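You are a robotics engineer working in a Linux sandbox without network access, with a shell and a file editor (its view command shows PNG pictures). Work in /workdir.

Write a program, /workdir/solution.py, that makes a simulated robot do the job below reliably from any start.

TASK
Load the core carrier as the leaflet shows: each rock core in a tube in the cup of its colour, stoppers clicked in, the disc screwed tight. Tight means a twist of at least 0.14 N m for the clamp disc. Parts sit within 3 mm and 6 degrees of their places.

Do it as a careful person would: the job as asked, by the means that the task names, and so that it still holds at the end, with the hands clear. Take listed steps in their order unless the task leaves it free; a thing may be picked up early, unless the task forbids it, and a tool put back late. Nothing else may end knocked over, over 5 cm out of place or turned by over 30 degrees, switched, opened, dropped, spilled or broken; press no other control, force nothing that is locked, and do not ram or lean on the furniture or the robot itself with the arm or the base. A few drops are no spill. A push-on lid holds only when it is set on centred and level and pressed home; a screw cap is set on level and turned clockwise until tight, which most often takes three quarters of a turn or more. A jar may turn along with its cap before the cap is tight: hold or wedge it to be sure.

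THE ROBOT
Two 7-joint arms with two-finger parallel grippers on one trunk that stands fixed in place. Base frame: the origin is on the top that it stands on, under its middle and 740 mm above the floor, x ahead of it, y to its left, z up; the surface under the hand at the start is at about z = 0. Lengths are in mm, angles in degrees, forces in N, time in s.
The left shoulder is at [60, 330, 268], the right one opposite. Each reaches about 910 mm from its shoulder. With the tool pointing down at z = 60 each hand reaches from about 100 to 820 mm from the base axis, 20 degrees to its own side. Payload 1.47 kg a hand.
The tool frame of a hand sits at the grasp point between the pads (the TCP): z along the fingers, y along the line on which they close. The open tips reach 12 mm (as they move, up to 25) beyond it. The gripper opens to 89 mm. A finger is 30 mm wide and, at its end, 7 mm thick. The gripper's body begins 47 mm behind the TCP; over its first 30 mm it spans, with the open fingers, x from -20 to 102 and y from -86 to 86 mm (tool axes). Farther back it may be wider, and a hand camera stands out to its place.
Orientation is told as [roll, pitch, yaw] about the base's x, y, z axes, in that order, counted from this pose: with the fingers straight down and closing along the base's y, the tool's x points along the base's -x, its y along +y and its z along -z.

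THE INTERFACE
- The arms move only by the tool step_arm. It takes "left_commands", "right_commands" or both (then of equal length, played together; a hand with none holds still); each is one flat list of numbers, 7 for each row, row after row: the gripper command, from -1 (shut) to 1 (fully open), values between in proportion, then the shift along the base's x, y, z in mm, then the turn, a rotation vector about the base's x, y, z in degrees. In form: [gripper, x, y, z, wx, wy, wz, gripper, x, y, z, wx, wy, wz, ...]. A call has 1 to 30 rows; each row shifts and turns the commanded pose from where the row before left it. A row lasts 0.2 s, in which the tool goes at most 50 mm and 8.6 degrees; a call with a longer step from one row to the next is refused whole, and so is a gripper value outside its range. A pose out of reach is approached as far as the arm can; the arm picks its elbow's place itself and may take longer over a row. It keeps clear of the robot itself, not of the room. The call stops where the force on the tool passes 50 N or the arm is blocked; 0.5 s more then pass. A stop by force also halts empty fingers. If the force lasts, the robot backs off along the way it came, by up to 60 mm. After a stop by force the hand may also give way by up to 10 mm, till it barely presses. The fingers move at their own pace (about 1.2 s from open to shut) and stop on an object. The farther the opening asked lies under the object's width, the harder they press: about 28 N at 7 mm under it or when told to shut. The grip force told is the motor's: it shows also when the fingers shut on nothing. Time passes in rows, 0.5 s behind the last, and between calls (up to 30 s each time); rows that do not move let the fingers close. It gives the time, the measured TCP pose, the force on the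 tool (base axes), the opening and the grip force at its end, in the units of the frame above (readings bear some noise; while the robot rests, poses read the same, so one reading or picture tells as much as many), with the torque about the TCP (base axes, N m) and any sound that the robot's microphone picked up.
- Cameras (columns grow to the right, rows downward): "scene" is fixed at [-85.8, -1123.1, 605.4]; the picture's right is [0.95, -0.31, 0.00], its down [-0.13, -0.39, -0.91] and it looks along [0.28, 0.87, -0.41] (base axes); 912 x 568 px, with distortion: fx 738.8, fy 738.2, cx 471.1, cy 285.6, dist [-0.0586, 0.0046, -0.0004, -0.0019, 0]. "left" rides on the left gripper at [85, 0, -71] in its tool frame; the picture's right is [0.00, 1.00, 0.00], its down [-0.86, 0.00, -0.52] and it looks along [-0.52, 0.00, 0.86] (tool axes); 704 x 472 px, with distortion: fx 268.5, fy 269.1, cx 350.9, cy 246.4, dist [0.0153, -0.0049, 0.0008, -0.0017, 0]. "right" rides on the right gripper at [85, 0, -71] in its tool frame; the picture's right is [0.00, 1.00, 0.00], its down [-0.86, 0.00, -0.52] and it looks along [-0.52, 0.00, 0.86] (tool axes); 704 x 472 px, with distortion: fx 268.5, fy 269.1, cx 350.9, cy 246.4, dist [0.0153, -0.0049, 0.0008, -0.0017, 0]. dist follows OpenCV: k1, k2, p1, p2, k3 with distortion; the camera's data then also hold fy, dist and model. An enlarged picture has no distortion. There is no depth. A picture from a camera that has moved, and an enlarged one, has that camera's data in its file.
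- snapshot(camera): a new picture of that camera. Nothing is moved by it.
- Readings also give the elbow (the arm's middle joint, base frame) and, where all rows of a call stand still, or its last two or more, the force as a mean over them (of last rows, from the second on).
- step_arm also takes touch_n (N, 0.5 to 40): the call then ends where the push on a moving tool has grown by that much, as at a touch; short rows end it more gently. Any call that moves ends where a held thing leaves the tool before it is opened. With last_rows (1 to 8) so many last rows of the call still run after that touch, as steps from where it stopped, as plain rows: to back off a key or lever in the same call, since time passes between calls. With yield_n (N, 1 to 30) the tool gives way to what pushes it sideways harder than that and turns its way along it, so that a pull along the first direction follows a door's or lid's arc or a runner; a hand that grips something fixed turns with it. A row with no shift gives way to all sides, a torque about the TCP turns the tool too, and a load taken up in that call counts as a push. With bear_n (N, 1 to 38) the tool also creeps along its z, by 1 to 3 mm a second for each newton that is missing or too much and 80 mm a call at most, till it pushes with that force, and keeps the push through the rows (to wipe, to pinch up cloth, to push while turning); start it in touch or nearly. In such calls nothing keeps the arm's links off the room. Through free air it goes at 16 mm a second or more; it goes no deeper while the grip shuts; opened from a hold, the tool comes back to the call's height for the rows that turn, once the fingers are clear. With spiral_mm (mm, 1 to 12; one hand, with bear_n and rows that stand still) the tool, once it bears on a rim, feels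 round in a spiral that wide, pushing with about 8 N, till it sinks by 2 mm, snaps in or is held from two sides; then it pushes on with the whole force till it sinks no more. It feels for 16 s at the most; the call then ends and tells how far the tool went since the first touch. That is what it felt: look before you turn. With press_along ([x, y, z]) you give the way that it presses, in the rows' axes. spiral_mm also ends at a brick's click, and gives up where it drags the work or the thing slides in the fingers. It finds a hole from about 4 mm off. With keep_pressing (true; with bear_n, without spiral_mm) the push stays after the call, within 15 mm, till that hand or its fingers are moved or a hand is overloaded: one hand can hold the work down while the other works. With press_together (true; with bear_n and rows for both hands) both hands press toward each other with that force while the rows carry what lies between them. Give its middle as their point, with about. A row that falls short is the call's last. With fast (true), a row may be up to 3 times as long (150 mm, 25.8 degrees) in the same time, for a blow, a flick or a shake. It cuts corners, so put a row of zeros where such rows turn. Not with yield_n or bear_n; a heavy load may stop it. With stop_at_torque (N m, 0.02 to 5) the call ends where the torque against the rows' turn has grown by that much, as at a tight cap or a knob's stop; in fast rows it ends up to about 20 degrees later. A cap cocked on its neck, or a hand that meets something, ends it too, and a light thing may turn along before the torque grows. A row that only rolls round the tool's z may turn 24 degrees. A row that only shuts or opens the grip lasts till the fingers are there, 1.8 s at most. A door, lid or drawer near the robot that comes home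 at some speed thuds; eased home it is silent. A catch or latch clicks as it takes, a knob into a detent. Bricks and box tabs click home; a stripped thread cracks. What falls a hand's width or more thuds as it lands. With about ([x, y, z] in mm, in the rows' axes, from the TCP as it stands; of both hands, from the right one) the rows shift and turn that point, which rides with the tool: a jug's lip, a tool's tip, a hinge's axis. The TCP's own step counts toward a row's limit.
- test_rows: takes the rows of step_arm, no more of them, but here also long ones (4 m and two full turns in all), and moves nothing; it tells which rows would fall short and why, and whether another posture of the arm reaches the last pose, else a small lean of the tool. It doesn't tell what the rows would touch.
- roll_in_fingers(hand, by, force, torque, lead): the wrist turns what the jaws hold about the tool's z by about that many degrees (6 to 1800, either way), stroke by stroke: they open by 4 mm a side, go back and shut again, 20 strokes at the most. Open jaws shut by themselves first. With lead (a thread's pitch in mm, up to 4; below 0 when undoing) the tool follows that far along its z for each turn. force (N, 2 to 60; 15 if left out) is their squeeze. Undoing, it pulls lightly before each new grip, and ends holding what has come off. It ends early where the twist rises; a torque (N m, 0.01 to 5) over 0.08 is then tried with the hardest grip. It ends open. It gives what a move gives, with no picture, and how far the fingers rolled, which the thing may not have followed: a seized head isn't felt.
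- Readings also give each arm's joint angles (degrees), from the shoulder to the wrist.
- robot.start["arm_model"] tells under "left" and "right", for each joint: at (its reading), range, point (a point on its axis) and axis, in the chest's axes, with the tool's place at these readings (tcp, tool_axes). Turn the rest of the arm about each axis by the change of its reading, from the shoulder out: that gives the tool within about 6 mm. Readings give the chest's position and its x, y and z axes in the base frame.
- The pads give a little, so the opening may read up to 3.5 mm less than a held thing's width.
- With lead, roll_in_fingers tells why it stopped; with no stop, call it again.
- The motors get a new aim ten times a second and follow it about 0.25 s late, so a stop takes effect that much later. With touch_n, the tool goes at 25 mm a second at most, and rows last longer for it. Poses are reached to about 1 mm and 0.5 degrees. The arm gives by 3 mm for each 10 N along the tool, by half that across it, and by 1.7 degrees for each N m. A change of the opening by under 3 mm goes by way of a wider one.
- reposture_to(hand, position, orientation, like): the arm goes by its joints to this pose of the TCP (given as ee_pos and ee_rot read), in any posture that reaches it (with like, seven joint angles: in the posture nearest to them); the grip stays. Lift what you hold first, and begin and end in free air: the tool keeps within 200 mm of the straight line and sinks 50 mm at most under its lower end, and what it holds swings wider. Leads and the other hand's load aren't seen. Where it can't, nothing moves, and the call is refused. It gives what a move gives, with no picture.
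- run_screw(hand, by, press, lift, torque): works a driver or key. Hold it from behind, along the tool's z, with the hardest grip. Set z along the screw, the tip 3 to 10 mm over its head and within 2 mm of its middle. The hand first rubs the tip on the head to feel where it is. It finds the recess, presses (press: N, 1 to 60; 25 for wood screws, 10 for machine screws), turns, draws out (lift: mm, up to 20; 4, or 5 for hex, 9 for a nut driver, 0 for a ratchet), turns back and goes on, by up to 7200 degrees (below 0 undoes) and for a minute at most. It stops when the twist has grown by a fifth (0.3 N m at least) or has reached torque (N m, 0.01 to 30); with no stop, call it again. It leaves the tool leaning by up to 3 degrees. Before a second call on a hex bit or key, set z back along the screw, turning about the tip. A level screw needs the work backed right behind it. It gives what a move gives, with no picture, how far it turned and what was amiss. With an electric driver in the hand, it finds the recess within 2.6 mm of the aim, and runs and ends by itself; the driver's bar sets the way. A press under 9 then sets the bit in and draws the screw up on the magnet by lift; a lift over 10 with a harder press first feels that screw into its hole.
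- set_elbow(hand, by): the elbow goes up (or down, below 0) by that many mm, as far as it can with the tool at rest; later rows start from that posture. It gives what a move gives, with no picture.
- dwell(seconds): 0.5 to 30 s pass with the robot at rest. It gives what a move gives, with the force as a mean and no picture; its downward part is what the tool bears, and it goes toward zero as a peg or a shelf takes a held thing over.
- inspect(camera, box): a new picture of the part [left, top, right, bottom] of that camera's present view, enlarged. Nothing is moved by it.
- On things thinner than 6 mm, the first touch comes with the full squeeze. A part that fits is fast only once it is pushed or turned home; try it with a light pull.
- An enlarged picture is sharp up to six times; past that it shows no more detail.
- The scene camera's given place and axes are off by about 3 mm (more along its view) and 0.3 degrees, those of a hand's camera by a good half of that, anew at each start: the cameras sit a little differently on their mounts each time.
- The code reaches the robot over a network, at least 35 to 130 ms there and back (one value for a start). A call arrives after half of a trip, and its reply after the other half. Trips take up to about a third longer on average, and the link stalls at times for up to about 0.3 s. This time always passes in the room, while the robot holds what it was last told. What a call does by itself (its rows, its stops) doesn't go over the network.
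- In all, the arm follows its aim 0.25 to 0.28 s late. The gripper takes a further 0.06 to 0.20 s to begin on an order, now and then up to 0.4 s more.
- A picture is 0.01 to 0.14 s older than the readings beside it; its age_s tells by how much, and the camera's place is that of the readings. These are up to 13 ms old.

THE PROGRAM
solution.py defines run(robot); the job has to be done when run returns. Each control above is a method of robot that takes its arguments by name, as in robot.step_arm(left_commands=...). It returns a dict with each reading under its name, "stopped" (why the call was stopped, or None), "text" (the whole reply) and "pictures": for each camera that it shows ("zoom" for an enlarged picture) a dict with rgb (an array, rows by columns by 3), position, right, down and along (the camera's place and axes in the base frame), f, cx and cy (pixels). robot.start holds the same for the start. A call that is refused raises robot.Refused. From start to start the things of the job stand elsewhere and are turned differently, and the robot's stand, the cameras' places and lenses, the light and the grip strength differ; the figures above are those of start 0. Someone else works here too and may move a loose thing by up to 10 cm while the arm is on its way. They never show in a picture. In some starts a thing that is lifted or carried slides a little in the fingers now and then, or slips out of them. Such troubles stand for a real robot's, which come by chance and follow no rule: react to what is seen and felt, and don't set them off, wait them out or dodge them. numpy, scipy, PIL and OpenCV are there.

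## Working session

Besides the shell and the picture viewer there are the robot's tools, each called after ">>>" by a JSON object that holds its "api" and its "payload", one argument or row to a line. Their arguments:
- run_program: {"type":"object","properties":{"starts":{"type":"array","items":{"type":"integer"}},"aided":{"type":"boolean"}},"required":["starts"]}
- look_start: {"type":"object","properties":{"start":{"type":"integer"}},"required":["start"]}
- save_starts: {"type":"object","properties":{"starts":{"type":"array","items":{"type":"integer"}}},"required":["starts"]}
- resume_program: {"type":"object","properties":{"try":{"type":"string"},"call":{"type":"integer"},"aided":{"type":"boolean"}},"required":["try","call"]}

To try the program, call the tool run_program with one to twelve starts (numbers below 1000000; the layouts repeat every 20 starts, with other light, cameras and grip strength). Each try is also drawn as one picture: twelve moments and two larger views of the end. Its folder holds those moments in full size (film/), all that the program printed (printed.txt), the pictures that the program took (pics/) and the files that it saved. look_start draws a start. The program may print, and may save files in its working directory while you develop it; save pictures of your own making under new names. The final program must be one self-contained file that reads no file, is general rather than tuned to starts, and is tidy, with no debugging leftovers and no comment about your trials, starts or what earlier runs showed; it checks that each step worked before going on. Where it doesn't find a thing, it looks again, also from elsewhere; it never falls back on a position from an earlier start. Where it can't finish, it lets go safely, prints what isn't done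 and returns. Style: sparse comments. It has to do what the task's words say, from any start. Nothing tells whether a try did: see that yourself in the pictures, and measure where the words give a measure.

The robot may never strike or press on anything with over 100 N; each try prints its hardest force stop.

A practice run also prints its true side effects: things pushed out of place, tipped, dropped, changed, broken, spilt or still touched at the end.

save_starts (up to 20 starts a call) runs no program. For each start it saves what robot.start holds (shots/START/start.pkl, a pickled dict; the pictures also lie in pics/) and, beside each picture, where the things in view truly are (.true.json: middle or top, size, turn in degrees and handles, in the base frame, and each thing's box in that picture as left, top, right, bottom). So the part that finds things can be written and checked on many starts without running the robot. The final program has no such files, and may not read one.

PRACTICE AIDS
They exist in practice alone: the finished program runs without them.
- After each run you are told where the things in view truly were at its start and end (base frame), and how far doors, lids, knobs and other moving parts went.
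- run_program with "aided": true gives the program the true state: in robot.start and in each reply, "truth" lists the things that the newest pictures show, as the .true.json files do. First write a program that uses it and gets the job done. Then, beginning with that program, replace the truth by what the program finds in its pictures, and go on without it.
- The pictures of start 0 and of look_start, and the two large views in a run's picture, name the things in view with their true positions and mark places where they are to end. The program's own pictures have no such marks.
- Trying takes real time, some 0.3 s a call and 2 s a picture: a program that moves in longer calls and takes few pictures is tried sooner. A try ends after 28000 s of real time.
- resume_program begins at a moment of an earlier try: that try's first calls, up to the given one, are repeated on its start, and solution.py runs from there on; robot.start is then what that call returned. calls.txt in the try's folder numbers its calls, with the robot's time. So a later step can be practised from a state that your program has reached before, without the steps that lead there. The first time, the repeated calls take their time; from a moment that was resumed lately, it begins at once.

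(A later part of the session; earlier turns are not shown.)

```bash
cd /workdir && cat src/a_head.py src/b_geom.py src/c_arm.py src/d_shapes.py
```

```text
"""Loads the core carrier: tubes, rock cores, stoppers, then the clamp disc."""
import copy
from dataclasses import dataclass, field, replace
from itertools import islice, product

import cv2
import numpy as np
from scipy import ndimage, optimize
from scipy.spatial import ConvexHull
from scipy.spatial.transform import Rotation

X, Y, Z = np.eye(3)
DOWN = np.diag([-1.0, 1.0, -1.0])


# ---------------------------------------------------------------- geometry

def turn(axis, degrees):
    return Rotation.from_rotvec(np.asarray(axis) * degrees, degrees=True).as_matrix()


def rotvec(R):
    return Rotation.from_matrix(R).as_rotvec(degrees=True)


def unit(v):
    return v / (np.linalg.norm(v, axis=-1, keepdims=True) + 1e-12)


def wrap(degrees):
    return (degrees + 180) % 360 - 180


def bearing(v):
    return np.degrees(np.arctan2(v[1], v[0]))


def heading(degrees):
    return np.array([np.cos(np.radians(degrees)), np.sin(np.radians(degrees)), 0.0])


def at_height(p, z):
    return np.array([p[0], p[1], z], float)


def gap(a, b):
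    return float(np.hypot(a[0] - b[0], a[1] - b[1]))


def tool(yaw, lean=0.0):
    """Tool axes, pointing down; a positive lean brings the camera over the TCP."""
    return turn(Z, yaw) @ turn(Y, lean) @ DOWN


def yaw_of(R):
    return bearing(R[:, 1]) - 90


def tip_reach(opening):
    return float(np.interp(opening, [20, 28, 45, 60, 75, 89], [25.2, 25, 23.7, 21.4, 17.7, 12.2]))


def beads(a, b, radius, n):
    return np.c_[np.linspace(a, b, n), np.full(n, radius)]


def hand_spheres(opening):
    """The gripper's body and camera (the first 17) and its fingers, as spheres [x, y, z, r] in the tool frame."""
    tip, half = tip_reach(opening), opening / 2
    out = [beads([0, -36, -70], [0, 36, -70], 24, 4), beads([0, -25, -105], [0, 25, -105], 38, 2),
           beads([0, 0, -140], [-45, 0, -120], 36, 2), beads([0, 0, -180], [0, 0, -220], 40, 2),
           beads([75, 0, -96], [45, 0, -118], 16, 3), *(beads([82, y, -86], [99, y, -75], 15, 2) for y in (-10, 10))]
    for s in (-1, 1):
        out += [beads([x, s * (half + 4), tip - 3], [x, s * (half + 4), tip - 44], 4.5, 6)
                for x in (-11.5, -4, 4, 11.5)]
        out += [beads([x, s * (half + 10), tip - 13], [x, s * (half + 10), tip - 44], 5.5, 5)
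                for x in (-4.5, 4.5)]
        out.append(beads([0, s * (half + 15), tip - 50], [0, s * (48 + half * 0.55), -66], 14, 4))
    return np.vstack(out)


def moved(spheres, p, R):
    return np.c_[spheres[:, :3] @ R.T + p, spheres[:, 3]]


def clear_of_posts(spheres, posts):
    """Least distance of the spheres to upright cylinders [x, y, r, top]."""
    if not len(posts):
        return np.inf
    posts = np.asarray(posts, float)
    side = np.linalg.norm(spheres[:, None, :2] - posts[:, :2], axis=2) - posts[:, 2]
    over = spheres[:, 2:3] - posts[:, 3]
    d = np.hypot(side.clip(0), over.clip(0)) + np.maximum(side, over).clip(None, 0)
    return float((d - spheres[:, 3:]).min())


def clear_of_spheres(a, b):
    d = np.linalg.norm(a[:, None, :3] - b[:, :3], axis=2)
    return float((d - a[:, 3:] - b[:, 3]).min())


# The robot's own stand: camera mast with its foot and bracket, and the arms' columns.
MAST = np.vstack([beads([0, 0, 130], [-290, 0, 1000], 21, 36), beads([50, 0, 125], [-90, 0, 125], 31, 7)])
STAND = [(0, 0, 54, 52), (0, 0, 40, 120)] + [post for y in (330, -330) for post in
                                             ((60, y, 64, 12), (60, y, 47, 300), (0, y, 25, 50))]


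def column(shoulder):
    """The lower part of an arm, with the berth that the other arm gives it."""
    return np.vstack([beads(at_height(shoulder, 0), at_height(shoulder, 200), 72, 6), [[*shoulder, 115]]])


# ---------------------------------------------------------------- arms

class Trouble(Exception):
    """A step did not go as planned."""


class Rig:
    def __init__(self, robot):
        self.robot, self.state = robot, robot.start
        self.heard = []
        self.arms = [Arm(self, "left"), Arm(self, "right")]

    def call(self, name, **arguments):
        try:
            reply = getattr(self.robot, name)(**arguments)
        except self.robot.Refused as refusal:
            raise Trouble(f"{name} was refused: {refusal}") from None
        if "left_ee_pos" in reply:
            self.state = reply
        self.heard += [text for text in reply["text"].splitlines() if text.startswith("heard")]
        dev_call(self, name, arguments, reply)  # DEV
        return reply

    def other(self, arm):
        return self.arms[arm is self.arms[0]]


class Arm:
    def __init__(self, rig, side):
        self.rig, self.side = rig, side
        self.sign = 1 if side == "left" else -1
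        model = rig.robot.start["arm_model"][side]
        chest = np.array(rig.robot.start["chest position"], float)
        self.zero = np.array(model["at"], float)
        self.limits = np.array(model["range"], float)
        self.points = np.array(model["point"], float) + chest
        self.axes = unit(np.array(model["axis"], float))
        self.skews = np.array([np.cross(np.eye(3), a) for a in self.axes])
        self.tcp = np.array(model["tcp"], float) + chest
        self.tool_axes = Rotation.from_matrix(np.array(model["tool_axes"]).T).as_matrix()
        self.shoulder = self.points[0]
        self.grip = 1.0
        self.load = None
        self.mount, self.table_tint = np.zeros(3), None
        self.lens = rig.robot.start["pictures"][side]
        self.camera_pos = (self.lens["position"] - self.pos) @ self.R
        self.camera_axes = np.array([self.lens[k] for k in ("right", "down", "along")]) @ self.R

    def reading(self, name):
        return np.array(self.rig.state[f"{self.side}_{name}"], float)

    pos = property(lambda self: self.reading("ee_pos"))
    R = property(lambda self: Rotation.from_euler("xyz", self.reading("ee_rot"), degrees=True).as_matrix() @ DOWN)
    joints = property(lambda self: self.reading("joint angles"))
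    opening = property(lambda self: float(self.reading("opening")))
    force = property(lambda self: self.reading("ft_force"))

    def forward(self, q):
        """TCP, tool axes, and each joint's point and axis at the joint angles q."""
        a = np.radians(q - self.zero)[:, None, None]
        turns = np.eye(3) + np.sin(a) * self.skews + (1 - np.cos(a)) * self.skews @ self.skews
        R, t, points, axes = np.eye(3), np.zeros(3), [], []
        for Q, p, axis in zip(turns, self.points, self.axes):
            points.append(R @ p + t)
            axes.append(R @ axis)
            R = R @ Q
            t = points[-1] - R @ p
        return R @ self.tcp + t, R @ self.tool_axes, np.array(points), np.array(axes)

    def solve(self, q, p, R, steps=3, free=1.0):
        """Least joint motion from q to a pose, as the arm itself makes it; None if out of reach."""
        q = np.array(q, float)
        for _ in range(steps + 1):
            p0, R0, points, axes = self.forward(q)
            error = np.r_[(p - p0) / 1000, np.radians(rotvec(R @ R0.T))]
            if np.abs(error).max() < 2e-3:
                inside = (q > self.limits[:, 0] + 2) & (q < self.limits[:, 1] - 2)
                return q if inside.all() else None
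            J = np.vstack([np.cross(axes, p0 - points).T / 1000, axes.T]) * free
            step = np.degrees(J.T @ np.linalg.solve(J @ J.T + 1e-6 * np.eye(6), error))
            q += step * min(1, 25 / np.abs(step).max())
        return None

    def azimuth(self, p):
        return bearing(p - self.shoulder)

    def twist(self, p, R):
        """The tool's yaw against the arm's plane; 0 is the middle of the wrist's range."""
        return wrap(yaw_of(R) - self.azimuth(p) - 180)

    def upright_posture(self, p, R):
        """The posture with the elbow on top."""
        seed = [-self.sign * self.azimuth(p), -10, 0, 130, 0, 60, self.sign * self.twist(p, R)]
        return self.solve(seed, p, R, 25, np.array([1, 1, 0, 1, 1, 1, 1]))

    def link_spheres(self, q):
        _, _, P, A = self.forward(q)
        bend = P[3] + (P[4] - P[3]) @ A[4] * A[4]
        knee = P[3] + P[4] - bend + 0.35 * (bend - P[3])
        return np.vstack([beads((P[1] + P[2]) / 2, P[3], 55, 3), beads(P[3], knee, 48, 3),
                          beads(knee, P[4], 42, 5), beads(P[4], P[6], 45, 3)])

    def send(self, steps, **options):
        """Plays rows of shift and turn, 30 to a call; returns why it stopped, if it did."""
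        for i in range(0, len(steps), 30):
            rows = [float(v) for step in steps[i:i + 30] for v in (self.grip, *step)]
            reply = self.rig.call("step_arm", **{f"{self.side}_commands": rows}, **options)
            if self.load and self.opening < GRIPS[self.load.shape][0] - 6:
                kind, self.load = self.load.kind, None
                self.set_opening(45)
                raise Trouble(f"the {kind} slipped out of the fingers")
            if reply["stopped"]:
                return reply["stopped"]
        return None

    def steps(self, poses):
        poses = [(self.pos, self.R)] + list(poses)
        return [np.r_[p1 - p0, rotvec(R1 @ R0.T)] for (p0, R0), (p1, R1) in zip(poses, poses[1:])]

    def in_reach(self, legs):
        """Asks the robot whether it can follow these lists of poses, one after the other."""
        stride = 1
        while sum(-(-len(leg) // stride) for leg in legs) > 30:
            stride += 1
        steps = self.steps([pose for leg in legs for pose in leg[::-stride][::-1]])
        rows = [float(v) for step in steps for v in (self.grip, *step)]
        return "fall short" not in self.rig.call("test_rows", **{f"{self.side}_commands": rows})["text"]

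    def off(self, p, R):
        return np.linalg.norm(self.pos - p), np.linalg.norm(rotvec(R @ self.R.T))

    def follow(self, poses):
        stopped = self.send(self.steps(poses))
        shift, angle = self.off(*poses[-1])
        if stopped or shift > 8 or angle > 3:
            raise Trouble(f"the {self.side} hand fell {shift:.0f} mm short: {stopped}")

    def go(self, p, R=None, pace=35):
        self.follow(line((self.pos, self.R), (p, self.R if R is None else R), pace))

    def feel(self, p, R=None, newton=4, pace=8):
        """Moves slowly to p; true if something was touched on the way."""
        poses = line((self.pos, self.R), (p, self.R if R is None else R), pace)
        return bool(self.send(self.steps(poses), touch_n=newton))

    def settle(self, p, R, within=0.6):
        for gain in (1, 0.8, 0.7, 0.7, 0.7, 0.7):
            if gap(self.pos, p) < within and self.off(p, R)[0] < 1.2 and self.off(p, R)[1] < 0.6:
                break
            self.send([gain * step for step in self.steps(line((self.pos, self.R), (p, R), 10))])
        if self.off(p, R)[0] > 3:
            raise Trouble(f"the {self.side} hand does not come to its place")

    def rest(self):
        self.send([np.zeros(6)])

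    def set_opening(self, opening):
        self.grip = float(np.clip(opening / 44.5 - 1, -1, 1))
        self.rest()

    def bear(self, newton, rows=3, **options):
        return self.send([np.zeros(6)] * rows, bear_n=newton, press_along=[0, 0, -1], **options)

    def look(self, at=None, width=110):
        """A picture of this hand's camera: the whole view, or so many mm round a point."""
        self.rest()
        if at is None:
            picture = self.rig.call("snapshot", camera=self.side)["pictures"][self.side]
        else:
            q = self.camera_axes @ ((at - self.pos) @ self.R - self.camera_pos)
            size = np.array(np.shape(self.lens["rgb"])[1::-1])
            half = size / size[0] * np.clip(self.lens["f"] * width / 2 / q[2], 60, size[0] / 2 - 2)
            middle = (self.lens["f"] * q[:2] / q[2] + [self.lens["cx"], self.lens["cy"]]).clip(half, size - half)
            box = [int(v) for v in (*(middle - half), *(middle + half))]
            picture = self.rig.call("inspect", camera=self.side, box=box)["pictures"]["zoom"]
        view = View(picture, self.pos, self.R, self.opening, self.mount, self.table_tint)
        if at is None:
            self.table_tint = view.table
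        dev_view(self, view)  # DEV
        return view


def line(start, end, pace=35):
    (p0, R0), (p1, R1) = start, end
    w = rotvec(R1 @ R0.T)
    n = int(max(np.linalg.norm(p1 - p0) / pace, np.linalg.norm(w) / 7.5)) + 1
    return [(p0 + (p1 - p0) * k / n, turn(w, k / n) @ R0) for k in range(1, n + 1)]


def swing(arm, start, end, round_shoulder):
    """Poses from start to end that keep the wrist's twist in its range."""
    (p0, R0), (p1, R1) = start, end
    polar = [np.array([gap(p, arm.shoulder), arm.azimuth(p), p[2]]) for p in (p0, p1)]
    yaw0 = polar[0][1] + 180 + arm.twist(p0, R0)
    yaw1 = polar[1][1] + 180 + arm.twist(p1, R1)
    lean0, lean1 = turn(Z, -yaw0) @ R0, turn(Z, -yaw1) @ R1
    w = rotvec(lean1 @ lean0.T)
    n = int(max(np.linalg.norm(p1 - p0) / 28, np.hypot(yaw1 - yaw0, np.linalg.norm(w)) / 7.5)) + 1
    poses = []
    for s in np.arange(1, n + 1) / n:
        r, azimuth, z = polar[0] + s * (polar[1] - polar[0])
        p = at_height(arm.shoulder + r * heading(azimuth), z) if round_shoulder else p0 + s * (p1 - p0)
        poses.append((p, turn(Z, yaw0 + s * (yaw1 - yaw0)) @ turn(w, s) @ lean0))
    return poses


# ---------------------------------------------------------------- the things

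@dataclass(frozen=True)
class Shape:
    """A body of revolution about its z axis, with z = 0 at its foot."""
    radius: float
    height: float
    solids: tuple  # opaque (inner radius, outer radius, from z, to z)
    rings: tuple   # circular edges (radius, z)
    walls: tuple   # cylinder sides (radius, from z, to z)


TUBE = Shape(14, 58, ((0, 12.4, 0, 1), (0, 13.6, 1, 3.2), (10.6, 13.8, 50.3, 56.2), (12.2, 13.8, 56.2, 57.3)),
             ((12.5, 0), (13.7, 1), (13.85, 3.2), (13.9, 50.3), (13.95, 57.3), (12.1, 57.8), (10.55, 56.2),
              (10.55, 50.2)), ((13.9, 3, 57),))
CORE = Shape(10, 44, ((0, 9.7, 1, 43), (0, 8.7, 0, 44)), ((8.75, 0), (9.75, 1), (9.75, 43), (8.75, 44)),
             ((9.75, 1, 43),))
STOPPER = Shape(14.5, 19, ((0, 14.3, 7.8, 18.1), (0, 13.3, 7, 19), (0, 10.1, 1.2, 7), (0, 8.9, 0, 1.2)),
                ((9, 0), (10.2, 1.2), (10.2, 6.9), (14.5, 7.8), (14.35, 18.1), (13.35, 19.1)),
                ((14.45, 8, 18), (10.2, 1.2, 7)))
DISC = Shape(46, 24, ((0, 45.4, 0.5, 3.8), (0, 15.8, 4, 23.3)),
             ((45.4, 0), (45.9, 0.5), (45.45, 3.8), (15.9, 4.15), (15.9, 23.3), (4.5, 23.95)), ((15.9, 4, 23.3),))
CUP = Shape(19, 25.5, ((14.4, 19, 6, 23.3), (16.4, 19, 23.3, 24.8)),
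            ((19, 24.8), (16.4, 25.4), (14.4, 23.3), (14.3, 6), (19, 6)), ((19, 6, 24),))
POST = Shape(5.5, 95, ((0, 5.5, 6, 76), (0, 4, 76, 95)), (), ((5.5, 8, 74),))

CUPS = {colour: 36 * heading(at) for colour, at in (("black", 45), ("white", 135), ("green", 225), ("red", 315))}
SHAPES = {"tube": TUBE, "stopper": STOPPER, "disc": DISC, **{colour: CORE for colour in CUPS}}


@dataclass(eq=False)
class Body:
    shape: Shape
    origin: np.ndarray
    axis: np.ndarray = field(default_factory=Z.copy)
    kind: str = ""
    score: float = 0.0
    detail: float = 1.0  # pixels to a mm in the picture that showed it
    studied: bool = False  # seen from near and from several sides
    core: str = ""  # the colour of the core inside a tube

    @property
    def upright(self):
        return self.axis[2] > 0.9

    @property
    def tilt(self):
        return np.degrees(np.arccos(self.axis[2].clip(-1, 1)))

    @property
    def middle(self):
        return self.origin + self.axis * self.shape.height / 2

    @property
    def frame(self):
        side = unit(np.cross(self.axis, X if abs(self.axis[0]) < 0.8 else Y))
        return np.column_stack([np.cross(side, self.axis), side, self.axis])

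    def placed(self, p, R=np.eye(3)):
        return replace(self, origin=R @ self.origin + p, axis=R @ self.axis)

    def turned(self, R):
        return self.placed(self.middle - R @ self.middle, R)

    def spheres(self):
        r, h = self.shape.radius, self.shape.height
        return beads(self.origin + self.axis * min(r, h / 2), self.origin + self.axis * max(h - r, h / 2), r + 2, 3)

    def posts(self):
        """Upright cylinders [x, y, r, top] that cover it."""
        shape, level = self.shape, np.hypot(*self.axis[:2])
        if shape is DISC:
            rim = [self.origin + self.frame @ (31 * heading(a) + 4 * Z) for a in range(0, 360, 30)]
            plate = [(x, y, 16, z + 15 * level) for x, y, z in rim] if level > 0.05 else [(*self.origin[:2], 46, rim[0][2])]
            return plate + [(*self.middle[:2], 16 + 12 * level, self.middle[2] + 12 + 16 * level)]
        if level < 0.1:
            return [(*self.middle[:2], shape.radius, self.middle[2] + shape.height / 2)]
        ends = np.linspace(self.origin + 6 * self.axis, self.origin + (shape.height - 6) * self.axis, 4)
        return [(x, y, shape.radius + 1, z + shape.radius * level + 6 * abs(self.axis[2])) for x, y, z in ends]

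    def yaws(self, first):
        """The tool's yaws at which the fingers close across it."""
        return first + np.arange(0, 360, 15) if abs(self.axis[2]) > 0.9 else bearing(self.axis) + np.array([0, 180])

    def hides(self, points, eye):
        p = (points - self.origin) @ self.frame
        d = (eye - self.origin) @ self.frame - p
        d[:, 2] += 1e-9
        hit = np.zeros(len(p), bool)
        for inner, outer, low, high in self.shape.solids:
            t0, t1 = np.sort([(low + 0.05 - p[:, 2]) / d[:, 2], (high - 0.05 - p[:, 2]) / d[:, 2]], axis=0).clip(0, 1)
            nearest = (-(p * d)[:, :2].sum(1) / ((d[:, :2] ** 2).sum(1) + 1e-9)).clip(t0, t1)
            r0, r1, least = (np.linalg.norm((p + t[:, None] * d)[:, :2], axis=1) for t in (t0, t1, nearest))
            hit |= (t1 > t0) & (least < outer - 0.05) & (np.maximum(r0, r1) > inner + 0.05)
        return hit

    def edges(self, eye, spacing):
        """Points and tangents of all its edges and of its sides' outline as seen from eye."""
        points, tangents = [], []
        for r, z in self.shape.rings:
            a = np.linspace(0, 2 * np.pi, int(2 * np.pi * r / spacing), endpoint=False)
            points.append(np.c_[r * np.cos(a), r * np.sin(a), np.full(len(a), z)])
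            tangents.append(np.c_[-np.sin(a), np.cos(a), 0 * a])
        e = (eye - self.origin) @ self.frame
        for r, low, high in self.shape.walls:
            if np.hypot(*e[:2]) > 1.2 * r:
                for s in (-1, 1):
                    at = r * heading(bearing(e) + s * np.degrees(np.arccos(r / np.hypot(*e[:2]))))
                    z = np.arange(low + 1, high, spacing * np.linalg.norm(e) / np.hypot(*e[:2]))
                    points.append(at + z[:, None] * Z)
                    tangents.append(np.tile(Z, (len(z), 1)))
        if not points:
            return np.zeros((0, 3)), np.zeros((0, 3))
        return np.vstack(points) @ self.frame.T + self.origin, np.vstack(tangents) @ self.frame.T


# The elevations of a part's axis at which it comes to rest on the table.
RESTS = {TUBE: (90, 0, -90), CORE: (90, 0), STOPPER: (90, 0, 32, -90), DISC: (90, -90)}


def resting(kind, p, elevation=90, azimuth=0):
    """A part on the table with its middle over p."""
    shape = SHAPES[kind]
    axis = turn(Z, azimuth) @ turn(Y, -elevation) @ X
    below = max(r * np.hypot(*axis[:2]) - (z - shape.height / 2) * axis[2] for r, z in shape.rings)
    return Body(shape, at_height(p, below) - axis * shape.height / 2, axis, kind)


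def stand_bodies():
    """The robot's mast foot and columns, which hide the table behind them."""
    posts = [(0, 0, 54, 52), (0, 0, 42, 130), (60, 330, 66, 300), (60, -330, 66, 300)]
    return [Body(Shape(r, top, ((0, r, 0, top),), ((r, 0), (r, top)), ((r, 0, top),)), np.array([x, y, 0.0]))
            for x, y, r, top in posts]


def carrier_bodies(centre, yaw):
    cups = [Body(CUP, centre + turn(Z, yaw) @ at, kind=colour) for colour, at in CUPS.items()]
    return cups + [Body(POST, centre)]
```

```bash
cd /workdir && cat src/e_view.py src/f_find.py
```

```text
# ---------------------------------------------------------------- pictures

# Log ratios red/green and blue/green, counted from those of the table top.
TINTS = [("table", 0, 0), ("table", -0.1, 0.08), ("grey", 0.17, -0.14), ("grey", 0.31, -0.22),
         ("green", 0, -0.52), ("green", -0.15, -0.5), ("red", 0.85, -0.38), ("red", 1.05, -0.42),
         ("stopper", 0.68, -0.62), ("stopper", 0.82, -0.85), ("stopper", 0.87, -1.1),
         ("disc", 0.33, -0.8), ("disc", 0.48, -1.15)]
LABELS = ["unseen", "table", "grey", "black", "green", "red", "stopper", "disc", "other"]


def label_of(kind):
    return LABELS.index("grey" if kind in ("tube", "white") else kind)


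def sample(image, uv, mode=cv2.INTER_LINEAR):
    flat = uv.reshape(-1, uv.shape[-2], 2).astype(np.float32)
    out = cv2.remap(image, flat, None, mode, borderMode=cv2.BORDER_CONSTANT)
    return out.reshape(uv.shape[:-1] + image.shape[2:])


class View:
    """A picture of a hand's camera; mount is the camera's offset from its given place."""

    def __init__(self, picture, hand_pos, hand_R, opening, mount=np.zeros(3), table=None):
        self.picture, self.hand_pos, self.hand_R, self.opening = picture, hand_pos, hand_R, opening
        self.rgb = np.asarray(picture["rgb"], np.float32)
        self.size = np.array(self.rgb.shape[1::-1])
        self.axes = Rotation.from_matrix([picture[k] for k in ("right", "down", "along")]).as_matrix()
        self.remount(mount)
        self.focal = np.array([picture["f"], picture.get("fy", picture["f"])])
        self.dist = np.asarray(picture.get("dist", np.zeros(5)), float)
        self.fingers = self.finger_mask()
        self.labels, self.light, self.table = self.colours(table)
        self.tensors, self.unknown = {}, np.ones(self.size[::-1], np.float32)

    def remount(self, mount):
        self.eye = np.asarray(self.picture["position"], float) + self.hand_R @ mount

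    def project(self, points):
        q = (points - self.eye) @ self.axes.T
        x, y = (q[..., i] / q[..., 2].clip(1) for i in (0, 1))
        k1, k2, p1, p2, k3 = self.dist
        rr = (x * x + y * y).clip(0, 3.5)
        k = 1 + rr * (k1 + rr * (k2 + rr * k3))
        xy = (x * y).clip(-2, 2)
        uv = np.stack([x * k + 2 * p1 * xy + p2 * (rr + 2 * (x * x).clip(0, 3.5)),
                       y * k + 2 * p2 * xy + p1 * (rr + 2 * (y * y).clip(0, 3.5))], -1)
        return (uv * self.focal + [self.picture["cx"], self.picture["cy"]]).clip(-9000, 9000)

    def scale(self, p):
        """Pixels to a mm at p."""
        return self.focal[0] / max((p - self.eye) @ self.axes[2], 1)

    def finger_mask(self):
        mask = np.zeros(self.size[::-1], np.uint8)
        tip, half = tip_reach(self.opening), self.opening / 2
        boxes = [(17, half - 1, half + 9, tip - 50, tip + 1.5), (12, half, half + 17, tip - 50, tip - 6),
                 (16, half - 5, half + 22, -70, tip - 33), (20, 0, 90, -70, -44)]
        for x, y0, y1, z0, z1 in boxes:
            for s in (-1, 1):
                corners = np.array([(i, s * j, k) for i in (-x, x) for j in (y0, y1) for k in (z0, z1)])
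                uv = self.project(corners @ self.hand_R.T + self.hand_pos)
                cv2.fillConvexPoly(mask, cv2.convexHull(uv.round().astype(np.int32)), 1)
        return mask

    def colours(self, table):
        log = np.log(cv2.GaussianBlur(self.rgb, (0, 0), 0.7) + 4)
        tint = np.dstack([log[..., 0] - log[..., 1], log[..., 2] - log[..., 1], log.mean(2)])
        blue = (tint[..., 1] - tint[..., 0] > 0.33) & (log[..., 2] > 4.2) & (self.fingers == 0)
        if table is None or blue.mean() > 0.15:
            table = np.median(tint[blue] if blue.any() else tint.reshape(-1, 3), axis=0)
        tint -= table
        far = np.stack([np.hypot(tint[..., 0] - a, tint[..., 1] - b) for _, a, b in TINTS])
        labels = np.array([LABELS.index(t[0]) for t in TINTS], np.uint8)[far.argmin(0)]
        labels[far.min(0) > 0.3] = LABELS.index("other")
        dark = ((labels == LABELS.index("grey")) & (tint[..., 2] < -0.47)) | \
               ((labels == LABELS.index("table")) & (tint[..., 2] < -1.15))
        labels[dark] = LABELS.index("black")
        labels[self.fingers > 0] = 0
        return labels, np.ascontiguousarray(tint[..., 2]), table

    def labels_at(self, points):
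        return sample(self.labels, self.project(points), cv2.INTER_NEAREST)

    def without(self, bodies):
        """The same view with these bodies blanked out."""
        view = copy.copy(self)
        view.labels = self.labels.copy()
        for body in bodies:
            points = body.edges(self.eye, 6)[0]
            points = points[unit(points - self.eye) @ self.axes[2] > 0.4]
            if len(points) > 2:
                hull = cv2.convexHull(self.project(points).round().astype(np.int32))
                cv2.fillConvexPoly(view.labels, hull, 0)
                cv2.polylines(view.labels, [hull], True, 0, int(2 + 3 * min(self.scale(body.origin), 6)))
        return view

    def without_edges(self, bodies):
        """The same view, blind to the edges of these bodies."""
        view = copy.copy(self)
        view.tensors, view.unknown = {}, self.unknown.copy()
        for body in bodies:
            outline = Outline(self, [body], bodies)
            for u, v in self.project(outline.points):
                cv2.circle(view.unknown, (round(u), round(v)), max(2, round(0.8 * outline.scale)), 0.25, -1)
        return view

    def tensor(self, blur):
        """For each pixel the edge's strength against its surroundings, at twice its angle."""
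        blur = max(0.7, round(blur * 4) / 4)
        if blur not in self.tensors:
            image = cv2.GaussianBlur(np.log(self.rgb + 25), (0, 0), blur)
            gx, gy = (cv2.Sobel(image, cv2.CV_32F, *d, scale=blur / 8) for d in ((1, 0), (0, 1)))
            xx, yy, xy = (gx * gx).sum(2), (gy * gy).sum(2), (gx * gy).sum(2)
            level = 0.6 * (xx + yy) + cv2.GaussianBlur(xx + yy, (0, 0), 2.5 * blur + 1) + 0.012 ** 2
            self.tensors[blur] = np.dstack([xx - yy, 2 * xy]) * (self.unknown / level)[..., None]
        return self.tensors[blur]


class Outline:
    """The edges of some bodies that a view should show, to be laid over its picture."""

    def __init__(self, view, bodies, blockers=()):
        self.view = view
        self.scale = view.scale(bodies[0].middle)
        parts = [body.edges(view.eye, np.clip(2.5 / self.scale, 1.2, 3.5)) for body in bodies]
        points, tangents = (np.vstack(x) for x in zip(*parts))
        shown = np.ones(len(points), bool)
        for body in (*bodies, *blockers):
            shown &= ~body.hides(points, view.eye)
        whole = shown.sum()
        uv = view.project(points)
        shown &= ((uv > 3) & (uv < view.size - 4)).all(1)
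        between = np.abs((points - view.hand_pos) @ view.hand_R[:, 1]) < view.opening / 2 - 0.5
        shown &= between | (sample(view.fingers, uv, cv2.INTER_NEAREST) == 0)
        self.points, self.seen = points[shown], shown.sum() / max(whole, 1)
        u, v = unit(view.project(self.points + 0.1 * tangents[shown]) - uv[shown]).T
        self.normals = np.c_[v * v - u * u, -2 * u * v]

    def match(self, points, blur):
        """How well the picture's edges fit these points, about 0 to 1; blur is in mm."""
        if len(self.points) < 12:
            return np.zeros(points.shape[:-2])
        edges = sample(self.view.tensor(blur * self.scale), self.view.project(points))
        return (edges * self.normals).sum(-1).mean(-1)

    def match_all(self, middle, places, coarse=1.2):
        """The match, roughly, with the middle of the bodies at each of these picture places."""
        shrink = min(1, 1 / (coarse * self.scale))
        edges = cv2.resize(self.view.tensor(0.8 * self.scale), None, fx=shrink, fy=shrink, interpolation=cv2.INTER_AREA)
        offsets = ((self.view.project(self.points) - self.view.project(middle)) * shrink).round().astype(int)
        half = np.abs(offsets).max(initial=1)
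        kernel = np.zeros((2 * half + 1, 2 * half + 1, 2), np.float32)
        np.add.at(kernel, tuple((offsets + half).T[::-1]), self.normals / max(len(offsets), 12))
        match = sum(cv2.filter2D(edges[..., i], -1, kernel[..., i], borderType=cv2.BORDER_CONSTANT) for i in (0, 1))
        return sample(cv2.dilate(match, np.ones((2, 2))), (places + 0.5) * shrink)

    def search(self, reach, step, axes=(X, Y)):
        """The best shift within reach, and its match."""
        a = np.arange(-reach, reach + 1e-6, step)
        shifts = np.array([i * axes[0] + j * axes[1] for i in a for j in a])
        scores = self.match(self.points + shifts[:, None], step * 0.6)
        return shifts[scores.argmax()], float(scores.max())


def climb(score, steps):
    """The changes from zero that give the best score, and that score."""
    simplex = np.vstack([np.zeros(len(steps)), np.eye(len(steps))])
    result = optimize.minimize(lambda x: -score(x * steps), simplex[0], method="Nelder-Mead",
                               options={"initial_simplex": simplex, "xatol": 0.03, "fatol": 1e-3})
    return result.x * steps, -float(result.fun)


def locate(views, body, reach=0, blockers=(), loose=False):
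    """The body shifted and turned on the table to where the views show it; if loose, in any way."""
    if reach:
        body = body.placed(Outline(views[0], [body], blockers).search(reach, 0.5)[0])
    turns = body.frame[:, :2].T if loose else [Z] if abs(body.axis[2]) < 0.99 else np.zeros((0, 3))
    shifts = np.eye(3)[:2 + loose]
    moves = np.block([[shifts, 0 * shifts], [np.zeros((len(turns), 3)), 100 / body.shape.height * np.array(turns)]])
    for blur in (1.0, 0.6, 0.2)[1 - loose:]:
        outlines, middle = [Outline(view, [body], blockers) for view in views], body.middle
        outlines = [outline for outline in outlines if outline.seen > 0.4]
        if not outlines:
            return replace(body, score=0.0)

        def score(d):
            shift, w = np.split(d @ moves, 2)
            return np.mean([o.match((o.points - middle) @ turn(w, 1).T + middle + shift, blur) for o in outlines])

        d, match = climb(score, np.full(len(moves), blur))
        shift, w = np.split(d @ moves, 2)
        body = body.turned(turn(w, 1)).placed(shift)
    return replace(body, score=match)


def locate_held(view, load, far=False):
    """The load where the view shows it between the fingers: slid along the pads or tipped."""
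    p, R = view.hand_pos, view.hand_R
    pivot = np.array([0, 0, tip_reach(view.opening) - 8])

    def change(d):
        tip = turn(Y, d[2])
        return pivot - tip @ pivot + [d[0], 0, d[1]], tip

    if far:
        trials = []
        for tipped in range(-40, 41, 4):
            trial = load.placed(*change([0, 0, tipped]))
            shift, score = Outline(view, [trial.placed(p, R)]).search(12, 1, (R[:, 0], R[:, 2]))
            trials.append((score - abs(tipped) / 1000, trial.placed(shift @ R)))
        load = max(trials, key=lambda trial: trial[0])[1]
    for blur in (0.8, 0.4, 0.2):
        outline = Outline(view, [load.placed(p, R)])
        local = (outline.points - p) @ R

        def score(d):
            shift, tip = change(d)
            return outline.match((local @ tip.T + shift) @ R.T + p, blur)

        d, match = climb(score, blur * np.array([1, 1, 2]))
        load = load.placed(*change(d))
    load.score = match
    return load


def fit_carrier(view, centre, yaw):
    """The carrier's middle (with its seeming height), yaw and match in one view."""
    centre = centre + Outline(view, carrier_bodies(centre, yaw)).search(8, 0.8)[0]
    for blur in (0.7, 0.35, 0.2):
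        outline = Outline(view, carrier_bodies(centre, yaw))
        ray = unit(centre + 20 * Z - view.eye)

        def shift(d):
            return d[0] * X + d[1] * Y + d[2] * ray

        def score(d):
            return outline.match((outline.points - centre) @ turn(Z, d[3]).T + centre + shift(d), blur)

        d, match = climb(score, blur * np.array([1, 1, 5, 2]))
        centre, yaw = centre + shift(d), yaw + d[3]
    return centre, yaw, match * outline.seen


# ---------------------------------------------------------------- finding things

class Plan:
    """Several views laid over level planes, on a grid of the table."""
    STEP = 2.5

    def __init__(self, views, low, high):
        self.views, self.layers = views, {}
        x, y = (np.arange(a, b, self.STEP) for a, b in zip(low, high))
        self.grid = np.dstack([*np.meshgrid(x, y, indexing="ij"), np.zeros((len(x), len(y)))])

    def layer(self, z):
        if z not in self.layers:
            self.layers[z] = np.stack([view.labels_at(self.grid + z * Z) for view in self.views])
        return self.layers[z]

    def spread(self, image, inner, outer):
        a = np.arange(-int(outer / self.STEP), int(outer / self.STEP) + 1) * self.STEP
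        r = np.hypot(*np.meshgrid(a, a))
        kernel = ((r >= inner) & (r <= outer)).astype(np.float32)
        return cv2.filter2D(image.astype(np.float32), -1, kernel / kernel.sum(), borderType=cv2.BORDER_CONSTANT)

    def share(self, label, z, inner, outer):
        """The share of a ring at height z that has this label, over all views that see it."""
        layer = self.layer(z)
        seen = self.spread((layer > 0).sum(0), inner, outer)
        return self.spread((layer == label).sum(0), inner, outer) / seen.clip(0.6)

    def bare(self):
        """Where the table top itself was seen."""
        return (self.layer(0) == LABELS.index("table")).sum(0) > 0.3 * (self.layer(0) > 0).sum(0)

    def peaks(self, image, least, apart):
        tops = (image == ndimage.maximum_filter(image, int(apart / self.STEP))) & (image > least)
        found = []
        for i, j in sorted(np.argwhere(tops), key=lambda ij: -image[tuple(ij)]):
            if all(gap(self.grid[i, j], p) > apart / 2 for p in found):
                found.append(self.grid[i, j])
        return found


def find_carrier(plan):
    rims = {colour: plan.share(label_of(colour), 26, 14.5, 19.5) for colour in CUPS}
    best = (0, None, None)
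    for yaw in range(0, 360, 4):
        total = 1
        for colour, at in CUPS.items():
            offset = np.round((turn(Z, yaw) @ at)[:2] / plan.STEP).astype(int)
            total = total * np.roll(rims[colour], -offset, (0, 1))
        at = np.unravel_index(total.argmax(), total.shape)
        best = max(best, (total[at] ** 0.25, plan.grid[at], wrap(yaw)), key=lambda b: b[0])
    return best[1:] if best[0] > 0.35 else None


def find_table(plan):
    """The lines [a, b, c] that bound the table top, where a x + b y + c < 0."""
    patches, _ = ndimage.label(ndimage.binary_opening(plan.bare(), iterations=2))
    largest = patches == np.bincount(patches[patches > 0], minlength=2).argmax()
    return ConvexHull(plan.grid[largest][:, :2]).equations


def find_leaflet(plan):
    """The middle of the leaflet's foot, a pale line 420 mm long behind bare table, and its yaw."""
    bare = plan.bare().astype(np.float32)
    pale = plan.share(LABELS.index("grey"), 0, 0, 3) * (1 - bare)
    half, best = int(210 / plan.STEP), (0, None, None)
    for yaw in np.arange(-20, 20.1, 1):
        kernel = np.zeros((2 * half + 1,) * 2, np.float32)
        dx, dy = (np.round(half * f(np.radians(yaw))).astype(int) for f in (np.sin, np.cos))
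        cv2.line(kernel, (half - dy, half + dx), (half + dy, half - dx), 1.0)
        step = np.roll(pale, -2, 0) * np.roll(bare, 2, 0)
        total = cv2.filter2D(step, -1, kernel / kernel.sum(), borderType=cv2.BORDER_CONSTANT)
        total[:np.searchsorted(plan.grid[:, 0, 0], 200)] = 0
        total *= plan.spread(pale, 0, 3).clip(0.99) * np.roll(plan.spread(pale, 0, 30), -16, 0).clip(0.3, 0.5) * 2
        at = np.unravel_index(total.argmax(), total.shape)
        best = max(best, (total[at], plan.grid[at], yaw), key=lambda b: b[0])
    return best[1:] if best[0] > 0.3 else None


def label_share(view, body, label, blockers=()):
    """How much of the body's middle shows this label in the view; None if it is not in sight."""
    shape = body.shape
    heights = {TUBE: (2, 3) if abs(body.axis[2]) > 0.9 else (8, 54), DISC: (3, 4), CORE: (4, 43), STOPPER: (10, 18)}[shape]
    r = 32 if shape is DISC else 0.55 * shape.radius
    local = np.array([r * heading(a) + z * Z for a in range(0, 360, 45) for z in np.linspace(*heights, 4)])
    points = local @ body.frame.T + body.origin
    labels = view.labels_at(points)
    for blocker in blockers:
        labels[blocker.hides(points, view.eye)] = 0
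    if (labels > 0).mean() < 0.4:
        return None
    return float((labels == label).sum() / (labels > 0).sum())


def seen_empty(view, body):
    return view.scale(body.middle) > 0.5 and (label_share(view, body, LABELS.index("table")) or 0) > 0.75


def confirm(views, body, reach, blockers):
    """The body where the nearest views agree on its outline, scored by outline and colour."""
    views = [view for view in views if view.labels_at(body.spheres()[:, :3]).any()]
    views.sort(key=lambda view: np.linalg.norm(view.eye - body.middle))
    near = [b for b in blockers if gap(b.middle, body.middle) < 150]
    outlines = [o for o in (Outline(view, [body], near) for view in views[:5]) if o.seen > 0.6][:3]
    if not outlines:
        return body
    a = np.linspace(-reach, reach, 2 * min(reach, 13) + 1)
    shifts = np.array([(i, j, 0) for i in a for j in a])
    scores = [o.match(o.points + shifts[:, None], 0.6).reshape(len(a), -1) for o in outlines]
    loose = np.sort([ndimage.maximum_filter(s, 3).ravel() for s in scores], axis=0)[-2:].mean(0)
    best = (loose + np.mean(scores, axis=0).ravel()).argmax()
    body = body.placed(shifts[best])
    shares = sorted(label_share(o.view, body, label_of(body.kind), near) or 0 for o in outlines)
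    body.score = float(loose[best] * min(1, np.mean(shares[-2:]) / 0.6))
    body.detail = outlines[0].view.focal[0] / np.linalg.norm(outlines[0].view.eye - body.middle)
    return body


def credible(body):
    return body.score > (0.38 if body.shape is TUBE else 0.5)


def find_parts(plan, allowed, blockers):
    """All parts that stand upright at allowed places."""
    bare, found = plan.bare(), []
    for kind, shape in SHAPES.items():
        label = label_of(kind)
        if shape is TUBE:
            colour = (plan.share(label, 4, 0, 11) + plan.share(label, 56, 10.5, 14.5)) / 2 + 0.1
        elif shape is DISC:
            colour = plan.share(label, 4, 26, 44)
        else:
            heights = (4, 18, 43) if shape is CORE else (12, 18)
            colour = np.mean([plan.share(label, z, 0, shape.radius) for z in heights], axis=0)
        colour *= plan.spread(bare, shape.radius + 5, shape.radius + 12) > 0.2
        for p in [p for p in plan.peaks(colour, 0.35, 25) if allowed(p)][:25]:
            found.append(confirm(plan.views, resting(kind, p), 7, blockers))
    return separate(filter(credible, found), lambda b: b.score)


def identify(views, kind, p, blockers, reach=6):
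    """A part near p, in those of its resting poses which the views may show; the best first."""
    shape, found = SHAPES[kind], []
    for elevation in RESTS[shape]:
        azimuths = [0] if abs(elevation) == 90 else range(0, 180 if shape is CORE else 360, 10)
        tried = [confirm(views, resting(kind, p, elevation, a), reach, blockers) for a in azimuths]
        best = max(tried, key=lambda b: b.score)
        found += [best] + sorted((b for b in tried if b.axis @ best.axis < 0.5), key=lambda b: b.score)[-1:]
    turned = [confirm(views, b.turned(turn(Z, a)), 2, blockers) for b in found if abs(b.axis[2]) < 0.99 for a in (-3, 3)]
    return distinct(found + turned)


def distinct(bodies):
    """The best of each group of bodies in much the same pose; the best first."""
    kept = []
    for body in sorted(bodies, key=lambda b: -b.score):
        if all(body.axis @ b.axis < 0.95 or np.linalg.norm(body.middle - b.middle) > 8 for b in kept):
            kept.append(body)
    return kept


def lookalikes(kind):
    return [other for other in SHAPES if label_of(other) == label_of(kind)]


def recognise(views, body, blockers, reach):
    """The part on the table that near views show best at about this body's place."""
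    guesses = [b for kind in lookalikes(body.kind) for b in identify(views, kind, body.middle, blockers, reach)[:4]]
    found = [locate(views, b, 0, blockers) for b in guesses if b.score > 0.15]
    dev_print("recognise", body.kind, body.middle, [(b.kind, round(b.tilt), round(b.score, 2)) for b in found])  # DEV
    return max(found, key=lambda b: b.score, default=replace(body, score=0.0))


def scrutinise(views, body, known):
    """The same for views from several sides, which also tell a part that leans or lies on others."""
    blind = [view.without_edges(known) for view in views]
    flat = recognise(blind, body, known, 12)
    if len(views) < 2:
        return flat
    best = max((locate(blind, b, 0, known, True) for b in (flat, body)), key=lambda b: b.score)
    if best.score < 0.45:
        best = max(best, find_astray(views, body, 24, [body.middle[2]], known), key=lambda b: b.score)
    dev_print("free", best.tilt, best.middle, best.score)  # DEV
    alike = best.axis @ flat.axis > 0.998 and np.linalg.norm(best.middle - flat.middle) < 2.5
    return flat if alike or flat.score > best.score - 0.03 else best


def convincing(body):
    return body.score > (0.28 if body.studied else 0.36)


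def find_astray(views, part, reach, heights, known):
    """The best fit of a part in any pose round its place, e.g. leaning on others."""
    shape, found = part.shape, []
    views = [view.without_edges(known) for view in views]
    a = np.arange(-reach, reach + 1, 2.0)
    axes = [turn(Z, azimuth) @ turn(Y, tilt) @ Z for tilt in range(0, 91 if shape is CORE else 181, 15)
            for azimuth in np.linspace(0, 360, round(24 * np.sin(np.radians(tilt))) or 1, endpoint=False)]
    for z in heights:
        middle = at_height(part.middle, z)
        grid = middle + np.stack(np.meshgrid(a, a, np.arange(-12, 13, 3.0)), -1).reshape(len(a), -1, 3)
        places = [view.project(grid) for view in views]
        for axis in axes:
            body = replace(part, origin=middle - axis * shape.height / 2, axis=axis)
            match = np.mean([Outline(view, [body]).match_all(middle, uv) for view, uv in zip(views, places)], axis=0)
            body = replace(body.placed(grid.reshape(-1, 3)[match.argmax()] - middle), score=match.max())
            found += [body] if body.edges(body.middle, 5)[0][:, 2].min() > -4 else []
    found = [locate(views, body, 0, known, True) for body in distinct(found)[:12]]
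    dev_print("astray", part.kind, [(b.middle.round().tolist(), round(b.tilt), round(b.score, 2)) for b in distinct(found)[:5]])  # DEV
    return max(found, key=lambda b: b.score, default=replace(part, score=0.0))


def find_fallen(plan, kind, allowed, blockers):
    """What may be a part of this kind in any resting pose, at the patches of its colour in the plan."""
    shape = SHAPES[kind]
    patches = (plan.share(label_of(kind), 4 if shape is DISC else shape.radius, 0, 3) > 0.6) & allowed(plan.grid)
    spots = plan.peaks(plan.spread(patches, 0, 1.3 * shape.radius) + plan.spread(patches, 0, 30), 0.3, 40)
    found = [identify(plan.views, kind, p, blockers, 5 + shape.height // 4)[0] for p in spots[:8]]
    dev_print("fallen", kind, [(b.middle.round().tolist(), round(b.tilt), round(b.score, 2)) for b in found])  # DEV
    return [body for body in separate(found, lambda b: b.score) if body.score > 0.2][:4]


def separate(bodies, merit):
    """Of bodies that overlap, the best."""
    kept = []
    for body in sorted(bodies, key=merit, reverse=True):
        if all(gap(body.middle, b.middle) > 0.85 * (body.shape.radius + b.shape.radius) for b in kept):
            kept.append(body)
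    return kept
```

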